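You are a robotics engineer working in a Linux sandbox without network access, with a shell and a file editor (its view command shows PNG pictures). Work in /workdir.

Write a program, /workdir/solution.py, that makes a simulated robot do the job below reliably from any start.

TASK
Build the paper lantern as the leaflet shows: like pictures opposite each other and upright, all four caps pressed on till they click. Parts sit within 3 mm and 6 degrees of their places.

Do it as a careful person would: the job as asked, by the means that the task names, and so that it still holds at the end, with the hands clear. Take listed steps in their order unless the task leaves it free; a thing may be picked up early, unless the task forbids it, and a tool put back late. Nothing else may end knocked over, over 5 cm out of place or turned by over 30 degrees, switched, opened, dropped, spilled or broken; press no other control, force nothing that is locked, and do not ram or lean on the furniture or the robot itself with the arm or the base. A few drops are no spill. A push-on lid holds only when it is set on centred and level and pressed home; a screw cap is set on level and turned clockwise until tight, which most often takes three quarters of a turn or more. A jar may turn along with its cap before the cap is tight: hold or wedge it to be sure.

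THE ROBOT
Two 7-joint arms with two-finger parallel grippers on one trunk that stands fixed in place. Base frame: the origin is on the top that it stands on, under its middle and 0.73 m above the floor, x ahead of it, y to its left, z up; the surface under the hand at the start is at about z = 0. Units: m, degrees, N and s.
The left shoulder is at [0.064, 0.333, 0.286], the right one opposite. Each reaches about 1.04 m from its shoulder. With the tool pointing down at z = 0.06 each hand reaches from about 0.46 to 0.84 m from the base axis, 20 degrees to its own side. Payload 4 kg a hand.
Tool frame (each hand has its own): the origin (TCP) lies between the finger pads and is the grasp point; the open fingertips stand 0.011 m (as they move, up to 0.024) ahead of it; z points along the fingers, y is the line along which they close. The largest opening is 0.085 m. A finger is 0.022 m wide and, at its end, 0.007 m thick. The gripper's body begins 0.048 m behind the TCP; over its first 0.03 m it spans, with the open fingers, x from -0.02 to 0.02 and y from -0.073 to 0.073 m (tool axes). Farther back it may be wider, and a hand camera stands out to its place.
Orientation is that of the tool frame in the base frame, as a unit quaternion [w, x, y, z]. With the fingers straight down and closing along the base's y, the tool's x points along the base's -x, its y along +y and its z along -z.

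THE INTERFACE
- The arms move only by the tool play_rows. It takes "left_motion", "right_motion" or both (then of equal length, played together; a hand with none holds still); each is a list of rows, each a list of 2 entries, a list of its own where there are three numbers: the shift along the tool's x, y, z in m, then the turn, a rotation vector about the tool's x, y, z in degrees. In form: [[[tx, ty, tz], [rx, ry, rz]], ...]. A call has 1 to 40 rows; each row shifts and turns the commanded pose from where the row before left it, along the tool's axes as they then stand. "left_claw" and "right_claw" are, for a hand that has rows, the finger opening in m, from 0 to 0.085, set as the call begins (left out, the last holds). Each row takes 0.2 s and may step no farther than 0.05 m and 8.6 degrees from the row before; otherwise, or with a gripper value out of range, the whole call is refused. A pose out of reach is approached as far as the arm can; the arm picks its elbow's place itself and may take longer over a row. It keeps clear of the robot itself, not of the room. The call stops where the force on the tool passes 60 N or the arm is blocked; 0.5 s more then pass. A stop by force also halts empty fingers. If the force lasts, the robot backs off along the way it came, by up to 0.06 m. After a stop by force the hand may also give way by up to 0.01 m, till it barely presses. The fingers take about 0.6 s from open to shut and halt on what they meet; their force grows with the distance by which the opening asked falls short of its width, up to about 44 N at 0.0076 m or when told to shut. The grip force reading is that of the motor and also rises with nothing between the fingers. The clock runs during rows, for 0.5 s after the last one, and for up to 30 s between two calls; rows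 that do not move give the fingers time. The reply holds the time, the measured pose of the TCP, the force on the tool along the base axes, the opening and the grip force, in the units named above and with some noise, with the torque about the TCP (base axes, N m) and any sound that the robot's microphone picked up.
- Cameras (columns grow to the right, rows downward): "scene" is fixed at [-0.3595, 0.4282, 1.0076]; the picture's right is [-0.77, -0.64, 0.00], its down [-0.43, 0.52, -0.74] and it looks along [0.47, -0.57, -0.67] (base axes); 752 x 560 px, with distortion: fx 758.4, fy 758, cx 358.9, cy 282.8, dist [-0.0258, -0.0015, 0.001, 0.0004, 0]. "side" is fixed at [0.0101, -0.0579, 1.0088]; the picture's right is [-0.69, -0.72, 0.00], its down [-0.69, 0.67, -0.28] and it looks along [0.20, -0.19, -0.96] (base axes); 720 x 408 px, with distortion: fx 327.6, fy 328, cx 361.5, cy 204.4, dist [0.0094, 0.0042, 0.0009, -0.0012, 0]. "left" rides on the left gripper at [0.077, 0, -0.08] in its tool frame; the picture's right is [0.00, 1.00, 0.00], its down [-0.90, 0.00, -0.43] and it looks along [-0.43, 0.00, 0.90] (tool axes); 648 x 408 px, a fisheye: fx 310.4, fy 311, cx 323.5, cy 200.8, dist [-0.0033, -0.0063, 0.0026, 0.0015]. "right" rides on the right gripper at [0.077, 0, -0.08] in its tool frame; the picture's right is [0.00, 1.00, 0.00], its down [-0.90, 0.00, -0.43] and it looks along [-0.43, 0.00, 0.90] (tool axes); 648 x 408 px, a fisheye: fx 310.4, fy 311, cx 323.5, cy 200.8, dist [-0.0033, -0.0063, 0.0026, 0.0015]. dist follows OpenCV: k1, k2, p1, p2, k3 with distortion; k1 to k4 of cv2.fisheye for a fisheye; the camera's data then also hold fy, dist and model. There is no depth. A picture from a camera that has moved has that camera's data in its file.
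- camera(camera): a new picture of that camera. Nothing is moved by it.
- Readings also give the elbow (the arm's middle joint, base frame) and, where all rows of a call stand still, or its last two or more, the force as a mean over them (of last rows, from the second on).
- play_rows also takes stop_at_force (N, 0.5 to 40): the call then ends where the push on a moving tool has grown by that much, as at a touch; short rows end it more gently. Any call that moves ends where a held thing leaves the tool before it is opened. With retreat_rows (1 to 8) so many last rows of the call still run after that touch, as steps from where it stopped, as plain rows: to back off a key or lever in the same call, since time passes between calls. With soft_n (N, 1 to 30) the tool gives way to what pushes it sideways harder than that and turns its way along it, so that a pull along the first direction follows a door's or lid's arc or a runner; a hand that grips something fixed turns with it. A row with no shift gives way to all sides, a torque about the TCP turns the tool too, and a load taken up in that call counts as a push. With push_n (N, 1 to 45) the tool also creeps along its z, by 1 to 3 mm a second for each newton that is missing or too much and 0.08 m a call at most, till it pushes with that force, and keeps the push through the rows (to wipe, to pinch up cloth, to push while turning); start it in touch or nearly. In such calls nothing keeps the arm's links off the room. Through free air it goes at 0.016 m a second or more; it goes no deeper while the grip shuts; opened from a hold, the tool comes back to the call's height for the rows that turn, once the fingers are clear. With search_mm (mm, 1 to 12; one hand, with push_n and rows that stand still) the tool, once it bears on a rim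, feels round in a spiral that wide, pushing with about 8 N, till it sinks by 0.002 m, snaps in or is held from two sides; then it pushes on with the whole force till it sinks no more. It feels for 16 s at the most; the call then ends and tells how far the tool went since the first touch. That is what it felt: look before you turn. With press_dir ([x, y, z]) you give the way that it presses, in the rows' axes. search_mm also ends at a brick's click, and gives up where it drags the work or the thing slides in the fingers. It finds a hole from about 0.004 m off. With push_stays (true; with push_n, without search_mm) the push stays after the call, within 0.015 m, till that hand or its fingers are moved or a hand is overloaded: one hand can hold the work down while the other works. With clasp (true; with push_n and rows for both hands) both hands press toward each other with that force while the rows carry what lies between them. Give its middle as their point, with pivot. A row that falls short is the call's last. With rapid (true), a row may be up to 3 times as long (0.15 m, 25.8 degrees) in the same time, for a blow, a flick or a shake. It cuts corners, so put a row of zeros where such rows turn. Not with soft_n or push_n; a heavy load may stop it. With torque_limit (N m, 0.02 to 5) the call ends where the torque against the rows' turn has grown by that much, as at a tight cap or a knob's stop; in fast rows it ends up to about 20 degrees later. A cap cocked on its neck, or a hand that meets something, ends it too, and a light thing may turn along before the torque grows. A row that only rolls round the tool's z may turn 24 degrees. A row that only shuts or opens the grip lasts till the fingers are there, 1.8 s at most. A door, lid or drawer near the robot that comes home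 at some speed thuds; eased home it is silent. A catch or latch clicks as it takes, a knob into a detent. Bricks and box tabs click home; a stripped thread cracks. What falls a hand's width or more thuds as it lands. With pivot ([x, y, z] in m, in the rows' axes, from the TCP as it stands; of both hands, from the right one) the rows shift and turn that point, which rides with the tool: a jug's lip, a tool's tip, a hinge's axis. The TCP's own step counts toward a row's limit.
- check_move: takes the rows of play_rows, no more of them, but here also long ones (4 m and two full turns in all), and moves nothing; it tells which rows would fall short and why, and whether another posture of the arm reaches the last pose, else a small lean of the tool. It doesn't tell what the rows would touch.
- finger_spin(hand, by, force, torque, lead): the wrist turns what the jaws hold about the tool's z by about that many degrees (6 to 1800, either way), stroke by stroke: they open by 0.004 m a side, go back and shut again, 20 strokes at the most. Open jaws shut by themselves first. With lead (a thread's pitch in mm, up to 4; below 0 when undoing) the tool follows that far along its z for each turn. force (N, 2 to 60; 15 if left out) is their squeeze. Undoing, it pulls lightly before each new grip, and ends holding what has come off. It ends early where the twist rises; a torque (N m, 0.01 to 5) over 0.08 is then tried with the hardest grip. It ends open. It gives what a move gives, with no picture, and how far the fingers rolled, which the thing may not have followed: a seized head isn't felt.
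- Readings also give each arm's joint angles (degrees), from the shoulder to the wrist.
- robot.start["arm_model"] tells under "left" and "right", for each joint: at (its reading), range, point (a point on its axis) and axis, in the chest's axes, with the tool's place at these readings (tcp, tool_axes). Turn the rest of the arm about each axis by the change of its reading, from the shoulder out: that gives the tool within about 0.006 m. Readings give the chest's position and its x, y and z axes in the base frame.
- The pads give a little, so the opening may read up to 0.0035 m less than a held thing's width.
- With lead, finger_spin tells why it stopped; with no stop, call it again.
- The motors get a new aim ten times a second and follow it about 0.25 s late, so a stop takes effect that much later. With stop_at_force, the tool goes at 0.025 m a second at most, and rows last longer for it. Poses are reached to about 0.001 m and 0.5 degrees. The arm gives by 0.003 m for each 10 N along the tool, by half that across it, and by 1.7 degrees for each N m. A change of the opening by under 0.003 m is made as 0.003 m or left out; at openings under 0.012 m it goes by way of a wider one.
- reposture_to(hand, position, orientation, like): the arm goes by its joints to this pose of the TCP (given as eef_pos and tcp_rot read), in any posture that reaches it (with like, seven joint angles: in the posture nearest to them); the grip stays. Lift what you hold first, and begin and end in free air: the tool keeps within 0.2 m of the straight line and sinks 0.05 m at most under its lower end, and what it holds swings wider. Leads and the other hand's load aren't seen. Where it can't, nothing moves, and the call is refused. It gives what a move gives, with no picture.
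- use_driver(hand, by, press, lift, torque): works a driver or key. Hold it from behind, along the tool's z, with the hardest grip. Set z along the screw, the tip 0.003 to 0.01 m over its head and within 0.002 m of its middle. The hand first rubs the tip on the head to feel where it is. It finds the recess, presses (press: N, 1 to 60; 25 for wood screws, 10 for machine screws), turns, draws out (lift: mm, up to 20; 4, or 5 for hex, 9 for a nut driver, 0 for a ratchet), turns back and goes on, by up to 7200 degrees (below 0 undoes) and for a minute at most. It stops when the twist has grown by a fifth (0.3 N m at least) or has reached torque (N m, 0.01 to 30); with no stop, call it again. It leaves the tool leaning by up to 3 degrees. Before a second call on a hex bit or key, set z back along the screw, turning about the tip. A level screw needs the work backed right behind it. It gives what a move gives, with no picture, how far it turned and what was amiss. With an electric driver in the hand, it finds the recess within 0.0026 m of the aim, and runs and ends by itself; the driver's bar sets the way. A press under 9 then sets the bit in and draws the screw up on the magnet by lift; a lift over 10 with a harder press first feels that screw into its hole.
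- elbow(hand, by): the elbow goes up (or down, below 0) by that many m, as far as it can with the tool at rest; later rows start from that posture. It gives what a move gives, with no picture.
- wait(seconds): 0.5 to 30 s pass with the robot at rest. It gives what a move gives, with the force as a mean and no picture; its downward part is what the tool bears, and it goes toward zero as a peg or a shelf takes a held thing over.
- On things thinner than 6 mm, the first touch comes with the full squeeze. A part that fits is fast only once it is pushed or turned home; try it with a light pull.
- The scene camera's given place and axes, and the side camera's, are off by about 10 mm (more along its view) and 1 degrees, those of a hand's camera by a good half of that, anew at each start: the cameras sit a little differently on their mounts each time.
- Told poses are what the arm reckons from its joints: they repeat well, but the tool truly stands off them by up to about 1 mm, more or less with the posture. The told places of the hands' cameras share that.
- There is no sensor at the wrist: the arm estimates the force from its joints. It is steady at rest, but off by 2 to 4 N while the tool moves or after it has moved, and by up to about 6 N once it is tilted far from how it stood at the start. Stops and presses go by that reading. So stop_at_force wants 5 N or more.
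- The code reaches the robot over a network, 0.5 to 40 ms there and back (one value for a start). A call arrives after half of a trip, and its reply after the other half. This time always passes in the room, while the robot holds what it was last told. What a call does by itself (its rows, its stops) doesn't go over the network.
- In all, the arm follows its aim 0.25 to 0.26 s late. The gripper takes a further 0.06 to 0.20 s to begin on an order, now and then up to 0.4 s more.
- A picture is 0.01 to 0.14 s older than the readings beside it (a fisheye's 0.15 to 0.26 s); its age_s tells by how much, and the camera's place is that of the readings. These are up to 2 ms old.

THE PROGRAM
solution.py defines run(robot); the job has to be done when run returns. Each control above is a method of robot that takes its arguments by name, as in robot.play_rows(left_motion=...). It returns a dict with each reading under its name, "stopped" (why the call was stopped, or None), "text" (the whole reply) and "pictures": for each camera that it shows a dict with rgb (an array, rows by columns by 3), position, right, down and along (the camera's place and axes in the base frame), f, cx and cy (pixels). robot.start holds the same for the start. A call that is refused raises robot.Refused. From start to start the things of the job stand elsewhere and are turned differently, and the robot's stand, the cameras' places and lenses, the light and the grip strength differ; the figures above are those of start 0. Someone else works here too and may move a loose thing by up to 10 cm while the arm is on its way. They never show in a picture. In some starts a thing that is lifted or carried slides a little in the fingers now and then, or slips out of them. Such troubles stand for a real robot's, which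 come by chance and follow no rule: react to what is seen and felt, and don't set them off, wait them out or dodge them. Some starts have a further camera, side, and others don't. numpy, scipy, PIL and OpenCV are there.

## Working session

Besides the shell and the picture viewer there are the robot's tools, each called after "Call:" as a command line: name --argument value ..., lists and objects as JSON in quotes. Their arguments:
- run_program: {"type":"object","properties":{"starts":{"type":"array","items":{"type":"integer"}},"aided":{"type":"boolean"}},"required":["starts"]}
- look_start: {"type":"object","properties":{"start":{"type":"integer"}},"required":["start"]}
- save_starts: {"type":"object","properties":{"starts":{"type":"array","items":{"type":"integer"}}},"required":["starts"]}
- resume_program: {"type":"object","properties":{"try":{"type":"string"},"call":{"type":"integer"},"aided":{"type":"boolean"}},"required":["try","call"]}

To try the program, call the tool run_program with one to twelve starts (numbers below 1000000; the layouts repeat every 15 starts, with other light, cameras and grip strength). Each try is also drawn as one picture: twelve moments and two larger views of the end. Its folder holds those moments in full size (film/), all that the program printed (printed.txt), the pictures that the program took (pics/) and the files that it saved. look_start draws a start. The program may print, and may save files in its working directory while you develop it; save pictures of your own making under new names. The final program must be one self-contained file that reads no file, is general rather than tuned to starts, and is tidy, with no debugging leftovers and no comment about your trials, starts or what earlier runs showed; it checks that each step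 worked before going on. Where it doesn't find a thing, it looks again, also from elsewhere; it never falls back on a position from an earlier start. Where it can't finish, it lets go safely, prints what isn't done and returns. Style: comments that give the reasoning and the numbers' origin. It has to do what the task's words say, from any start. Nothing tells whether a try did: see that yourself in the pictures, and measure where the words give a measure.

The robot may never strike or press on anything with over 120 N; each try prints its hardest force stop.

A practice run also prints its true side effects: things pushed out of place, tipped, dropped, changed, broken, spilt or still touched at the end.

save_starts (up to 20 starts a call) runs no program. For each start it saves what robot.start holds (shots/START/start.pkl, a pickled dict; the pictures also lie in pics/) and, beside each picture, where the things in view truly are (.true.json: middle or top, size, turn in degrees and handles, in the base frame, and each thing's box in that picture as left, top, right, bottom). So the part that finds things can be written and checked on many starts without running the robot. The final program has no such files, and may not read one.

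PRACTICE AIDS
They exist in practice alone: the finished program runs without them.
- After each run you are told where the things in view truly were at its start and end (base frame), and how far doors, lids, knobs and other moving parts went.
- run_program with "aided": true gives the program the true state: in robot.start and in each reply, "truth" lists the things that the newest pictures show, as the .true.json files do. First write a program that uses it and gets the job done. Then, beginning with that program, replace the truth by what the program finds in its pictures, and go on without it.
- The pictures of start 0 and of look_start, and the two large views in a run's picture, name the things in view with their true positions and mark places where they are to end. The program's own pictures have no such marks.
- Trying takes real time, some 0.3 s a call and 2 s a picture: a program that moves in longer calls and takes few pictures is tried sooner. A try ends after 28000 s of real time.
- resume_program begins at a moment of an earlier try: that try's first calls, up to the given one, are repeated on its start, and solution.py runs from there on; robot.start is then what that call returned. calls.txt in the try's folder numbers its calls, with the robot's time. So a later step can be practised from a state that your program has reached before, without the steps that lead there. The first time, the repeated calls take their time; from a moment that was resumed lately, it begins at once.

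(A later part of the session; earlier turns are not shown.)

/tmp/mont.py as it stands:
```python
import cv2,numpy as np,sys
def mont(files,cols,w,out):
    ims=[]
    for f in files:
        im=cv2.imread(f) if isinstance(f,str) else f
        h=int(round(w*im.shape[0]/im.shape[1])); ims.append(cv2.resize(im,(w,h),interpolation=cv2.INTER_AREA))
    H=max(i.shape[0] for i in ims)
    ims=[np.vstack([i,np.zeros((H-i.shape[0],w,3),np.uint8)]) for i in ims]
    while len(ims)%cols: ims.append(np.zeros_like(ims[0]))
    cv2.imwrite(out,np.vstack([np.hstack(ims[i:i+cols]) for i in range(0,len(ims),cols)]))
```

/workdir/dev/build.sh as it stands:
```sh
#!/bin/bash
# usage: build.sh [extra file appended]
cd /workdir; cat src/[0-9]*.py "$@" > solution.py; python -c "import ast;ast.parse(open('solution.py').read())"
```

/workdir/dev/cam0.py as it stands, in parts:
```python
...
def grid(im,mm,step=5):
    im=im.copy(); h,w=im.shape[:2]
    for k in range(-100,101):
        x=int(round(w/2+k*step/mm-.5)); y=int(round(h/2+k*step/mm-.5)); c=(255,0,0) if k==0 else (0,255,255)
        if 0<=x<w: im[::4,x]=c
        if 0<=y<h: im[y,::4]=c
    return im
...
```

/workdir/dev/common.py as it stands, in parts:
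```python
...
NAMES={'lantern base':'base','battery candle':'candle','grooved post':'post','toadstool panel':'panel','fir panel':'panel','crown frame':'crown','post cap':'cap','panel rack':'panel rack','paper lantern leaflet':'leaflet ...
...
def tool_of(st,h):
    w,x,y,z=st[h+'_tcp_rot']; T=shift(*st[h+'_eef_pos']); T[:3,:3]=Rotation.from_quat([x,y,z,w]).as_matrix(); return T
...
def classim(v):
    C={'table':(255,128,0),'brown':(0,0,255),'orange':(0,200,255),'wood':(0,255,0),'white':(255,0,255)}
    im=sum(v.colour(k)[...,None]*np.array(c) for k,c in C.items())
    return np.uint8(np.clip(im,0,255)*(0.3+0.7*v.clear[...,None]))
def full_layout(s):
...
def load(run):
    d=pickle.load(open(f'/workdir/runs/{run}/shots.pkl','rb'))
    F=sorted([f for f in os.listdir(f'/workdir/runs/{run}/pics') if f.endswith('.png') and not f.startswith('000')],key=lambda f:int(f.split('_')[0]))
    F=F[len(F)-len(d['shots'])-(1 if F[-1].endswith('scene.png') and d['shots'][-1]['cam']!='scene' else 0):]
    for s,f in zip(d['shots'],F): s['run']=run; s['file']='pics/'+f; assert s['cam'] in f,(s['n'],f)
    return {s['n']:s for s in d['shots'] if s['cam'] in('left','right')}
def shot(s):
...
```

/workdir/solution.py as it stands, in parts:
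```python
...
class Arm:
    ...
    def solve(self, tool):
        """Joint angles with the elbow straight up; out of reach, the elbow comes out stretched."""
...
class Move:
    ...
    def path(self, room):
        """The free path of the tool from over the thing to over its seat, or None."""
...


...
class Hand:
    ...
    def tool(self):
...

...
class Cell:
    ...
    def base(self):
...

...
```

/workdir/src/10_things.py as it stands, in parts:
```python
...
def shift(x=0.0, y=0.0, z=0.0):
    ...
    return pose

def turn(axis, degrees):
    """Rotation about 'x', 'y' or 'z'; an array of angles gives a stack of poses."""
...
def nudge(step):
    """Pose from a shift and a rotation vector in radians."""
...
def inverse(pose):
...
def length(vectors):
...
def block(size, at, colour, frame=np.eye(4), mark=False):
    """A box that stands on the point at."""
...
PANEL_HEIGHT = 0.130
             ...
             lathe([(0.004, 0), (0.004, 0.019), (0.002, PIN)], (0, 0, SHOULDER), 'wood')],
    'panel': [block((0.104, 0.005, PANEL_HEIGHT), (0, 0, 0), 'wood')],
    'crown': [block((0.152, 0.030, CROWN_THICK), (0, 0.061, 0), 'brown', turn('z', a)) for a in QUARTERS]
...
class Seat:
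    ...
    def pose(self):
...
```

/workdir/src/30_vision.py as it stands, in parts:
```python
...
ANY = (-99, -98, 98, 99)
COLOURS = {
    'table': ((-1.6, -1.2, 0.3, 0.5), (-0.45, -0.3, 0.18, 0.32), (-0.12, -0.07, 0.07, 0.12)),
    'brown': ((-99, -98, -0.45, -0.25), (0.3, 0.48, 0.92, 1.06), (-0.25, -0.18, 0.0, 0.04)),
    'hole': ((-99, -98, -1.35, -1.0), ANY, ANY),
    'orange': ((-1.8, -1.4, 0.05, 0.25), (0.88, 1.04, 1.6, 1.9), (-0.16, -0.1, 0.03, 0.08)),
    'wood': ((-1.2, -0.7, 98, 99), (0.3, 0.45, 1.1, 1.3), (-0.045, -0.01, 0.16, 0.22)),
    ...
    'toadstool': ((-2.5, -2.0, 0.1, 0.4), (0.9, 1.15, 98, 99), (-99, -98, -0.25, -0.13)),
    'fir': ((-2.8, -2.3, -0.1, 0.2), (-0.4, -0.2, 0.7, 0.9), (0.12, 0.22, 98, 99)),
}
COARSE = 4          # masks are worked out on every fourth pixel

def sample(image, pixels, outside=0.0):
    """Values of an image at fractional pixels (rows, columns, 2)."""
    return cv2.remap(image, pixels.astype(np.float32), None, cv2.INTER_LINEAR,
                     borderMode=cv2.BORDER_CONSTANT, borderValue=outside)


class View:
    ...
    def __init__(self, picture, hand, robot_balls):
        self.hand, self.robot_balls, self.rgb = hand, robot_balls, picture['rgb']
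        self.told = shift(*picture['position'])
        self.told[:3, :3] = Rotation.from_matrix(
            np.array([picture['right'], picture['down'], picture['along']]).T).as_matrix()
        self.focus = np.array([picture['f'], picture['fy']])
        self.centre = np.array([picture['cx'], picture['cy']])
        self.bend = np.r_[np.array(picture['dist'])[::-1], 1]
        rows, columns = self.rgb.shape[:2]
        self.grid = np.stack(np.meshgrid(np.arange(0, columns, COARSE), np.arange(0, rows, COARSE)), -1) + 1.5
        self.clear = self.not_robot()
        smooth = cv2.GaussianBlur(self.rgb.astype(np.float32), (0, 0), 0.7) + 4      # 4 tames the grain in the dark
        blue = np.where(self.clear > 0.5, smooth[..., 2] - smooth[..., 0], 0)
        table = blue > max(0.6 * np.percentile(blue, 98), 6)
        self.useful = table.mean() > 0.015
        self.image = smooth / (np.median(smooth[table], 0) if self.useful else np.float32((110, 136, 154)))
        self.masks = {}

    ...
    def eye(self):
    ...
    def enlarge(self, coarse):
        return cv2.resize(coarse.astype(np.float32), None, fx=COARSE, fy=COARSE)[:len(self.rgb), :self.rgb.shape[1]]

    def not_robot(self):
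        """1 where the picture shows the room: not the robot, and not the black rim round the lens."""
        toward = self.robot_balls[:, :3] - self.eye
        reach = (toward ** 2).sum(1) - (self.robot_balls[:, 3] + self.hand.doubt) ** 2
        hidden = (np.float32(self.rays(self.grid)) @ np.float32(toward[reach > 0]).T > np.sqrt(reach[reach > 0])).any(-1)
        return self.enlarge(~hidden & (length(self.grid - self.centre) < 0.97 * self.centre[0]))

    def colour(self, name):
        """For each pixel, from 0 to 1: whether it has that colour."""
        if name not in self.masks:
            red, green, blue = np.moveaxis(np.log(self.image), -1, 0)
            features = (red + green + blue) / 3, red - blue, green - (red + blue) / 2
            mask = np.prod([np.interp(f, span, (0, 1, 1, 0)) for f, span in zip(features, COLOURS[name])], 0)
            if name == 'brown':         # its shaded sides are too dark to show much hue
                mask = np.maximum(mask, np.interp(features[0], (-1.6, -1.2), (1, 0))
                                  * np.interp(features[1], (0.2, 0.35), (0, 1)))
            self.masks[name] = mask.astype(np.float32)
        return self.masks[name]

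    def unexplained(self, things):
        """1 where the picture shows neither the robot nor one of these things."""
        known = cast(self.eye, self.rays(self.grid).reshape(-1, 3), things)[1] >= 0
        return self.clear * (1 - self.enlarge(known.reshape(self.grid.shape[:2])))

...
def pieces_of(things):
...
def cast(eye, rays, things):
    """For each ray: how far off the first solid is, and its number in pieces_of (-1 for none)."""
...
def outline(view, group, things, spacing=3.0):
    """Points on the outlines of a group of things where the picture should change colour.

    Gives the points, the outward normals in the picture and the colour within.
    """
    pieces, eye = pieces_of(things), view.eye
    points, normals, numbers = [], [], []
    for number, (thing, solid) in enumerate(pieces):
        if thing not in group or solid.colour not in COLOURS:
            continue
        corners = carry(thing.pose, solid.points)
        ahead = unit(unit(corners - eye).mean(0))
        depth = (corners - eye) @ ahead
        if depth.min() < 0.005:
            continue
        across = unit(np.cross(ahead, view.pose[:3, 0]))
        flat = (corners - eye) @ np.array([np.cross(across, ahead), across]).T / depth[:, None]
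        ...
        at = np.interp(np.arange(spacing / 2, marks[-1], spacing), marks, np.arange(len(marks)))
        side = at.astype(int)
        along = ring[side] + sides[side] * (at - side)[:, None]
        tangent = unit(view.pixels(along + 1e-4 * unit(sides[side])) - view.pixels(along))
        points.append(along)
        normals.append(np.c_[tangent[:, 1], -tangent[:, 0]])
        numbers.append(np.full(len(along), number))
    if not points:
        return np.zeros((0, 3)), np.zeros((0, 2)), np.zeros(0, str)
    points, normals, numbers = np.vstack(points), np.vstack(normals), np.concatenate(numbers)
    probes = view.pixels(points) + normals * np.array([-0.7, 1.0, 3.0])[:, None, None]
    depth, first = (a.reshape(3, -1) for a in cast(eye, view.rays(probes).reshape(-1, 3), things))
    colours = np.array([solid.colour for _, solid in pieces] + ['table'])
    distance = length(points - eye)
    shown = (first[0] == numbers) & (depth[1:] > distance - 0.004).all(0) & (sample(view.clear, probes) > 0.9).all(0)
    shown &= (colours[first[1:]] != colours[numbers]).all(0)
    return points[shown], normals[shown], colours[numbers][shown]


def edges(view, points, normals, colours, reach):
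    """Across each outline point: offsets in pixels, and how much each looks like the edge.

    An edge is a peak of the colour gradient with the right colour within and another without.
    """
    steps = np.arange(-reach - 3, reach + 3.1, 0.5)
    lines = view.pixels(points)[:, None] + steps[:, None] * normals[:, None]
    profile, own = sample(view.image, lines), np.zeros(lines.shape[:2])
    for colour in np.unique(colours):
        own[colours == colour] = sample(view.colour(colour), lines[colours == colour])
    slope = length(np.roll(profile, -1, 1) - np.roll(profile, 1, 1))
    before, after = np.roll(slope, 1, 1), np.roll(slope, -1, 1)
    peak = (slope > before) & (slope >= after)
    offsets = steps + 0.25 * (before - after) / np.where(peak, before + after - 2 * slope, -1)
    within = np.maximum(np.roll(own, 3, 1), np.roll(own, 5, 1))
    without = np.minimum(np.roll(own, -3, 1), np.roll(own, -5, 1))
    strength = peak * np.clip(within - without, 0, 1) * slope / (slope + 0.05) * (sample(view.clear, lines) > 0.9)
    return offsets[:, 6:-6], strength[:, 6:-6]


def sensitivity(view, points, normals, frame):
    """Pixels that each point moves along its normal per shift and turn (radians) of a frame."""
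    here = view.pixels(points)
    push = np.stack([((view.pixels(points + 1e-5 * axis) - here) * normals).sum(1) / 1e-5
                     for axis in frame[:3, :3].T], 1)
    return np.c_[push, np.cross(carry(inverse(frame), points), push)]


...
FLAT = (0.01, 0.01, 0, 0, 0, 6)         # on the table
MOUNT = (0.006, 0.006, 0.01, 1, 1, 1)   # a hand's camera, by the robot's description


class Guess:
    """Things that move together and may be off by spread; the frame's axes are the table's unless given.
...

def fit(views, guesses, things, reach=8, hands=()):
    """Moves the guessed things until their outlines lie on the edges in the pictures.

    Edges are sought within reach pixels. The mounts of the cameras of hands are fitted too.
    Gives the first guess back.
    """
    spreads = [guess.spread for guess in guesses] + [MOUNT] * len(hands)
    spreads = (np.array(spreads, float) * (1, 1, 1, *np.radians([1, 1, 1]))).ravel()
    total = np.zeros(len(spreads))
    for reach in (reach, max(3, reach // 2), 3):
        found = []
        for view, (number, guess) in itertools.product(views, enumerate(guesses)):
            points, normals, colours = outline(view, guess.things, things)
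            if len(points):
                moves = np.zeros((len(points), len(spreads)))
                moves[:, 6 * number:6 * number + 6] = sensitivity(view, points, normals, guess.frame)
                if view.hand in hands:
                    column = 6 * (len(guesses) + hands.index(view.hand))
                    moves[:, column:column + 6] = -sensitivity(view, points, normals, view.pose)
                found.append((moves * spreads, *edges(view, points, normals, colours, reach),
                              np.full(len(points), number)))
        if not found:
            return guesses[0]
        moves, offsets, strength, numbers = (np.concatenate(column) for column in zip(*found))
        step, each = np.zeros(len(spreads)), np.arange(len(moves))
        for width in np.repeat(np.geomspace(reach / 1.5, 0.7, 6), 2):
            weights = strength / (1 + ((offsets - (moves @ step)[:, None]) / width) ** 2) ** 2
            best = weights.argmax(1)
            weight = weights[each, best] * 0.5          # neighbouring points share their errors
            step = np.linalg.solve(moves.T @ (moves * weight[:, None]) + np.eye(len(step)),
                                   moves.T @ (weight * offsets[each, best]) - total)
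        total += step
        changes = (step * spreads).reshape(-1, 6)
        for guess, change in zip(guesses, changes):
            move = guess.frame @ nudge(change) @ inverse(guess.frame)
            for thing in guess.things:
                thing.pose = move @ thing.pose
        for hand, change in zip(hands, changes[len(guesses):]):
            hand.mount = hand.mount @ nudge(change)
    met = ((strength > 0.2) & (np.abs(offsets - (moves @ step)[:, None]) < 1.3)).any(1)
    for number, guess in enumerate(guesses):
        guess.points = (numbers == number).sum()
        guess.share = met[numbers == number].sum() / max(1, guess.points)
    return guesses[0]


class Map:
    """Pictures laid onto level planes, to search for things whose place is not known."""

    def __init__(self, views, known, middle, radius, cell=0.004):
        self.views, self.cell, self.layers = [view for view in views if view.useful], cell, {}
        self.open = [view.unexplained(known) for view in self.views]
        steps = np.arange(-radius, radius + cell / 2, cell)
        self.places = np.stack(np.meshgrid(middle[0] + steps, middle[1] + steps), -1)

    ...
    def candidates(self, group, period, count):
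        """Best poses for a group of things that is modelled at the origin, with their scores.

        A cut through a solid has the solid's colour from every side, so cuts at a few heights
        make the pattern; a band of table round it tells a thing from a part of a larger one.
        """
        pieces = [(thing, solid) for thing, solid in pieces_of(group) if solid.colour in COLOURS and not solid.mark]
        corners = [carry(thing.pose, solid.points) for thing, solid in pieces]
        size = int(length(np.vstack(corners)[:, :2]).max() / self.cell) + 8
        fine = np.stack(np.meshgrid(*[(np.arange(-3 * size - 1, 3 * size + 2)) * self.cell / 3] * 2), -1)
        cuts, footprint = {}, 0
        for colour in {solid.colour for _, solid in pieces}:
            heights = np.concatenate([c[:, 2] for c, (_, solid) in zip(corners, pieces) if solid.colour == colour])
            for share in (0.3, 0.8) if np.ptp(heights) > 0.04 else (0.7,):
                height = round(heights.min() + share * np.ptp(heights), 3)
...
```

View /tmp/v.png

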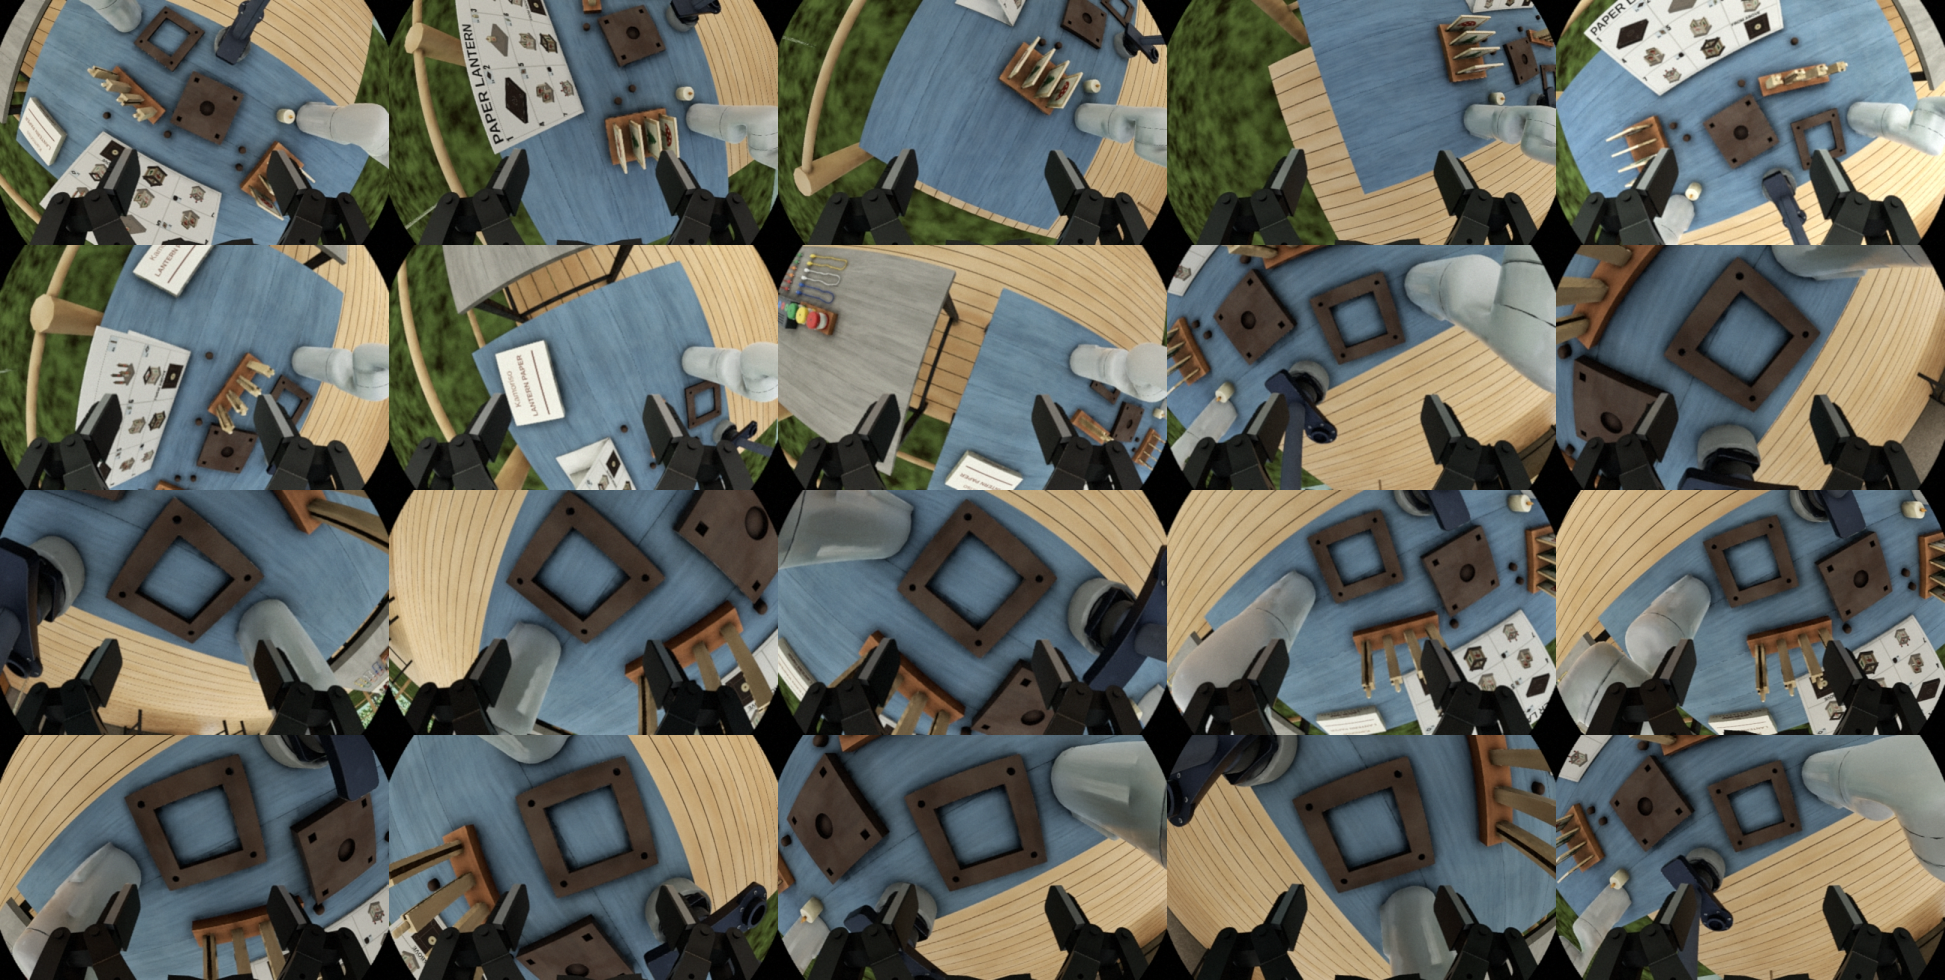

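```bash
cd /workdir && python - <<'E'
def sub(path, old, new):
    s=open(path).read(); assert old in s,(path,old); open(path,'w').write(s.replace(old,new,1))
V='src/30_vision.py'
sub('src/10_things.py',"block((0.104, 0.005, PANEL_HEIGHT)","block((0.104, 0.0054, PANEL_HEIGHT)")
sub(V,'''def sample(image, pixels, outside=0.0):
    """Values of an image at fractional pixels (rows, columns, 2)."""
    return cv2.remap(image, pixels.astype(np.float32), None, cv2.INTER_LINEAR,
                     borderMode=cv2.BORDER_CONSTANT, borderValue=outside)
''','''def sample(image, pixels):
    """Values of an image at fractional pixels (rows, columns, 2). Masks are kept in bytes and read 0 to 1."""
    values = cv2.remap(image, pixels.astype(np.float32), None, cv2.INTER_LINEAR, borderMode=cv2.BORDER_CONSTANT)
    return values / np.float32(255) if image.dtype == np.uint8 else values
''')
sub(V,"np.where(self.clear > 0.5,","np.where(self.clear > 127,")
sub(V,"        return cv2.resize(coarse.astype(np.float32), None, fx=COARSE, fy=COARSE)[:len(self.rgb), :self.rgb.shape[1]]",
      "        return cv2.resize(np.uint8(coarse * 255), None, fx=COARSE, fy=COARSE)[:len(self.rgb), :self.rgb.shape[1]]")
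sub(V,'''        """For each pixel, from 0 to 1: whether it has that colour."""
        if name not in self.masks:''','''        """Mask of the pixels that have a colour."""
        if name not in self.masks:''')
sub(V,"self.masks[name] = mask.astype(np.float32)","self.masks[name] = np.uint8(mask * 255)")
sub(V,'''"""1 where the picture shows the room: not''','''"""Mask of where the picture shows the room: not''')
sub(V,'''"""1 where the picture shows neither''','''"""Mask of where the picture shows neither''')
sub(V,"return self.clear * (1 - self.enlarge(known.reshape(self.grid.shape[:2])))","return np.minimum(self.clear, self.enlarge(~known.reshape(self.grid.shape[:2])))")
sub(V,"    'fir': ((-2.8","    'flame': ((-1.5, -1.0, 98, 99), (0.7, 1.0, 98, 99), ANY),\n    'fir': ((-2.8")
sub(V,"if thing not in group or solid.colour not in COLOURS:","if thing not in group or solid.colour == 'flame':")
sub(V,"if solid.colour in COLOURS and not solid.mark]","if solid.colour != 'flame' and not solid.mark]")
sub(V,"Gives the points, the outward normals in the picture and the colour within.","Gives the points, the outward normals in the picture and the colours within and without.")
sub(V,"return np.zeros((0, 3)), np.zeros((0, 2)), np.zeros(0, str)","return np.zeros((0, 3)), np.zeros((0, 2)), np.zeros((2, 0), str)")
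sub(V,"return points[shown], normals[shown], colours[numbers][shown]","return points[shown], normals[shown], colours[np.array([numbers, first[2]])[:, shown]]")
s=open(V).read()
a=s.index("    An edge is a peak of the colour gradient"); b=s.index("def sensitivity")
s=s[:a]+'''    An edge is a peak of the colour gradient at which the colour within gives way to the one without.
    """
    steps = np.arange(-reach - 3, reach + 3.1, 0.5)
    lines = view.pixels(points)[:, None] + steps[:, None] * normals[:, None]
    profile, (own, other) = sample(view.image, lines), np.zeros((2,) + lines.shape[:2])
    for masks, names in zip((own, other), colours):
        for name in np.unique(names):
            masks[names == name] = sample(view.colour(name), lines[names == name])
    slope = length(np.roll(profile, -1, 1) - np.roll(profile, 1, 1))
    before, after = np.roll(slope, 1, 1), np.roll(slope, -1, 1)
    peak = (slope > before) & (slope >= after)
    offsets = steps + 0.25 * (before - after) / np.where(peak, before + after - 2 * slope, -1)

    def within(mask):
        return np.maximum(np.roll(mask, 3, 1), np.roll(mask, 5, 1))

    change = within(own - other) - np.minimum(np.roll(own - other, -3, 1), np.roll(own - other, -5, 1))
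    strength = peak * np.clip(change, 0, 1) * (0.35 + 0.65 * within(own)) * slope / (slope + 0.05)
    return offsets[:, 6:-6], (strength * (sample(view.clear, lines) > 0.9))[:, 6:-6]


def filling(views, group, things):
    """Of the pixels in which a group of things should show, the share that has their colours."""
    pieces, right, total = pieces_of(things), 0.0, 1e-9
    for view in views:
        pixels = view.grid.reshape(-1, 2)
        rays = view.rays(pixels)
        near = np.flatnonzero(cast(view.eye, rays, group)[1] >= 0)
        first = cast(view.eye, rays[near], things)[1]
        for number in np.unique(first):
            thing, solid = pieces[number]
            if thing in group and not solid.mark:
                at = pixels[near[first == number]][None]
                names = ('wood', 'white', 'toadstool', 'fir') if thing.kind == 'panel' else (solid.colour, 'hole')
                clear = sample(view.clear, at)
                right += (clear * np.max([sample(view.colour(name), at) for name in names], 0)).sum()
                total += clear.sum()
    return right / total


'''+s[b:]
a=s.index("def fit(views"); b=s.index("class Map")
s=s[:a]+'''def fit(views, guesses, things, reach=8, hands=()):
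    """Moves the guessed things until their outlines lie on the edges in the pictures.

    Edges are sought within reach pixels. The mounts of the cameras of hands are fitted too, and so
    is the width that blur adds to each outline, which would else pass for nearness.
    Gives the first guess back.
    """
    spreads = np.array([guess.spread for guess in guesses] + [MOUNT] * len(hands), float)
    spreads = np.c_[spreads[:, :3], np.radians(spreads[:, 3:]), np.full(len(spreads), BLUR)]
    total = np.zeros(spreads.shape)
    for reach in (reach, max(3, reach // 2), 3):
        found = []
        for view, (number, guess) in itertools.product(views, enumerate(guesses)):
            points, normals, colours = outline(view, guess.things, things)
            if len(points):
                moves = np.zeros((len(points),) + spreads.shape)
                moves[:, number, :6], moves[:, number, 6] = sensitivity(view, points, normals, guess.frame), 1
                if view.hand in hands:
                    moves[:, len(guesses) + hands.index(view.hand), :6] = -sensitivity(view, points, normals, view.pose)
                found.append(((moves * spreads).reshape(len(points), -1), *edges(view, points, normals, colours, reach),
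                              np.full(len(points), number)))
        if not found:
            return guesses[0]
        moves, offsets, strength, numbers = (np.concatenate(column) for column in zip(*found))
        step, each = np.zeros(spreads.size), np.arange(len(moves))
        for width in np.repeat(np.geomspace(reach / 1.5, 0.7, 6), 2):
            weights = strength / (1 + ((offsets - (moves @ step)[:, None]) / width) ** 2) ** 2
            best = weights.argmax(1)
            weight = weights[each, best] * WORTH
            step = np.linalg.solve(moves.T @ (moves * weight[:, None]) + np.eye(len(step)),
                                   moves.T @ (weight * offsets[each, best]) - total.ravel())
        total[:, :6] += step.reshape(spreads.shape)[:, :6]
        changes = step.reshape(spreads.shape) * spreads
        for guess, change in zip(guesses, changes):
            move = guess.frame @ nudge(change) @ inverse(guess.frame)
            for thing in guess.things:
                thing.pose = move @ thing.pose
        for hand, change in zip(hands, changes[len(guesses):]):
            hand.mount = hand.mount @ nudge(change)
    met = ((strength > 0.2) & (np.abs(offsets - (moves @ step)[:, None]) < 1.3)).any(1)
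    for number, guess in enumerate(guesses):
        guess.points = (numbers == number).sum()
        guess.share = met[numbers == number].sum() / max(1, guess.points)
    return guesses[0]


'''+s[b:]
s=s.replace("MOUNT = (0.006, 0.006, 0.01, 1, 1, 1)   # a hand's camera, by the robot's description\n","""MOUNT = (0.006, 0.006, 0.01, 1, 1, 1)   # a hand's camera, by the robot's description
BLUR = 0.5      # pixels by which an edge may seem to lie too far out or in
WORTH = 0.5     # of one outline point, against an error of one pixel: neighbours share their errors
""")
open(V,'w').write(s)
c=open('dev/common.py').read()
c=c.replace("im=sum(v.colour(k)[...,None]*np.array(c)","im=sum(v.colour(k)[...,None]/255*np.array(c)").replace("0.7*v.clear[...,None]","0.7*v.clear[...,None]/255")
open('dev/common.py','w').write(c)
E
cat > /tmp/ev.py <<'E'
import sys; sys.path.insert(0,'/workdir/dev')
from common import *
import solution
solution.WORTH=float(sys.argv[1]); SP=eval(sys.argv[2])
R={}
def tr(s,t):
    L=[x for x in s['truth'] if NAMES.get(x['name'])==t.kind]
    return min(L,key=lambda x:length(np.array(x['centre'])-t.middle))
for run in ('015_start3','015_start11','017_start24','017_start27','017_start29','017_start16','017_start19'):
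    S=load(run); grip=None
    for n,s in S.items():
        if 'look_at_held' not in s['tag']: grip=None; continue
        v,T=shot(s); th=T[s['held'][s['cam']=='right']]; tool=tool_of(s['state'],s['cam']); base=[t for t in T if t.kind=='base'][0]
        first=grip is None
        if not first: th.pose=tool@inverse(grip)
        pads=tool@shift(z=0.011); up=pads@turn('y',np.degrees(np.arctan2(pads[2,0],pads[2,2])))
        G=[Guess([th],SP,up)]+([] if first else [Guess([base]+[t for t in T if t.host is base],(0.001,0.001,0,0,0,0.5))])
        g=fit([v],G,T); grip=inverse(th.pose)@tool
        if not first:
            x=tr(s,th); b=tr(s,base)
            e=(th.middle-x['centre'])-(base.middle-b['centre'])*(1,1,0)
            R.setdefault(th.kind,[]).append(np.r_[e@up[:3,:3]*1e3,np.degrees(np.arcsin(th.pose[:3,2]@up[:3,0])),x['tilt'],g.share,G[1].share,filling([v],[th],T)])
for k,r in R.items(): r=np.array(r); print(k,len(r),'mean',r.mean(0).round(2),'sd',r.std(0)[:4].round(2),'max',np.abs(r).max(0)[:4].round(1),'min',r.min(0)[5:].round(2))
E
dev/build.sh; export OPENBLAS_NUM_THREADS=1; (python /tmp/ev.py 0.5 '(0.002,0.0003,0.004,0.7,2,0.5)' > /tmp/f1 & python /tmp/ev.py 0.3 '(0.0007,0.0003,0.001,0.5,1.2,0.4)' > /tmp/f2; wait; cat /tmp/f1; echo; cat /tmp/f2)
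```

```text
candle 7 mean [ 1.56 -0.13 -0.97  0.09  1.    0.87  0.98  0.86] sd [0.57 0.55 0.5  0.35] max [2.3 1.  1.6 0.6] min [0.74 0.95 0.81]
post 27 mean [-0.06 -0.03  0.47 -0.19  0.37  0.93  0.84  0.91] sd [0.46 0.46 0.8  0.33] max [1.1 0.9 1.7 0.9] min [0.72 0.69 0.78]
panel 20 mean [-0.26  0.09 -0.31  0.3   0.3   0.99  0.91  1.  ] sd [0.49 0.58 1.83 0.35] max [1.2 1.7 3.8 0.8] min [0.97 0.82 0.99]
crown 5 mean [-0.21  0.06  0.57  0.18  0.6   0.89  0.71  0.97] sd [0.39 0.83 0.42 0.16] max [0.8 1.5 1.4 0.4] min [0.83 0.63 0.95]
cap 20 mean [-0.42 -0.02  0.87 -0.    0.2   0.89  0.76  0.98] sd [0.7  0.67 0.73 0.2 ] max [1.5 1.4 1.9 0.4] min [0.59 0.6  0.94]

candle 7 mean [ 0.66 -0.24 -0.22 -0.15  1.    0.77  0.98  0.86] sd [0.7  0.76 0.6  0.51] max [1.7 1.7 1.  1. ] min [0.22 0.95 0.81]
post 27 mean [ 0.1  -0.04  0.22 -0.08  0.37  0.9   0.84  0.91] sd [0.4  0.46 0.49 0.28] max [1.1 0.9 1.1 0.6] min [0.69 0.69 0.78]
panel 20 mean [ 0.01  0.06 -0.19  0.16  0.3   0.99  0.91  1.  ] sd [0.53 0.57 0.41 0.22] max [1.1 1.7 0.9 0.6] min [0.97 0.82 0.99]
crown 5 mean [-0.14 -0.    0.46  0.14  0.6   0.89  0.72  0.97] sd [0.45 0.8  0.42 0.16] max [0.8 1.5 1.3 0.4] min [0.83 0.65 0.95]
cap 20 mean [ 0.08 -0.05  0.22 -0.14  0.2   0.87  0.76  0.98] sd [0.7  0.7  0.42 0.22] max [1.5 1.5 0.9 0.5] min [0.56 0.6  0.94]
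```

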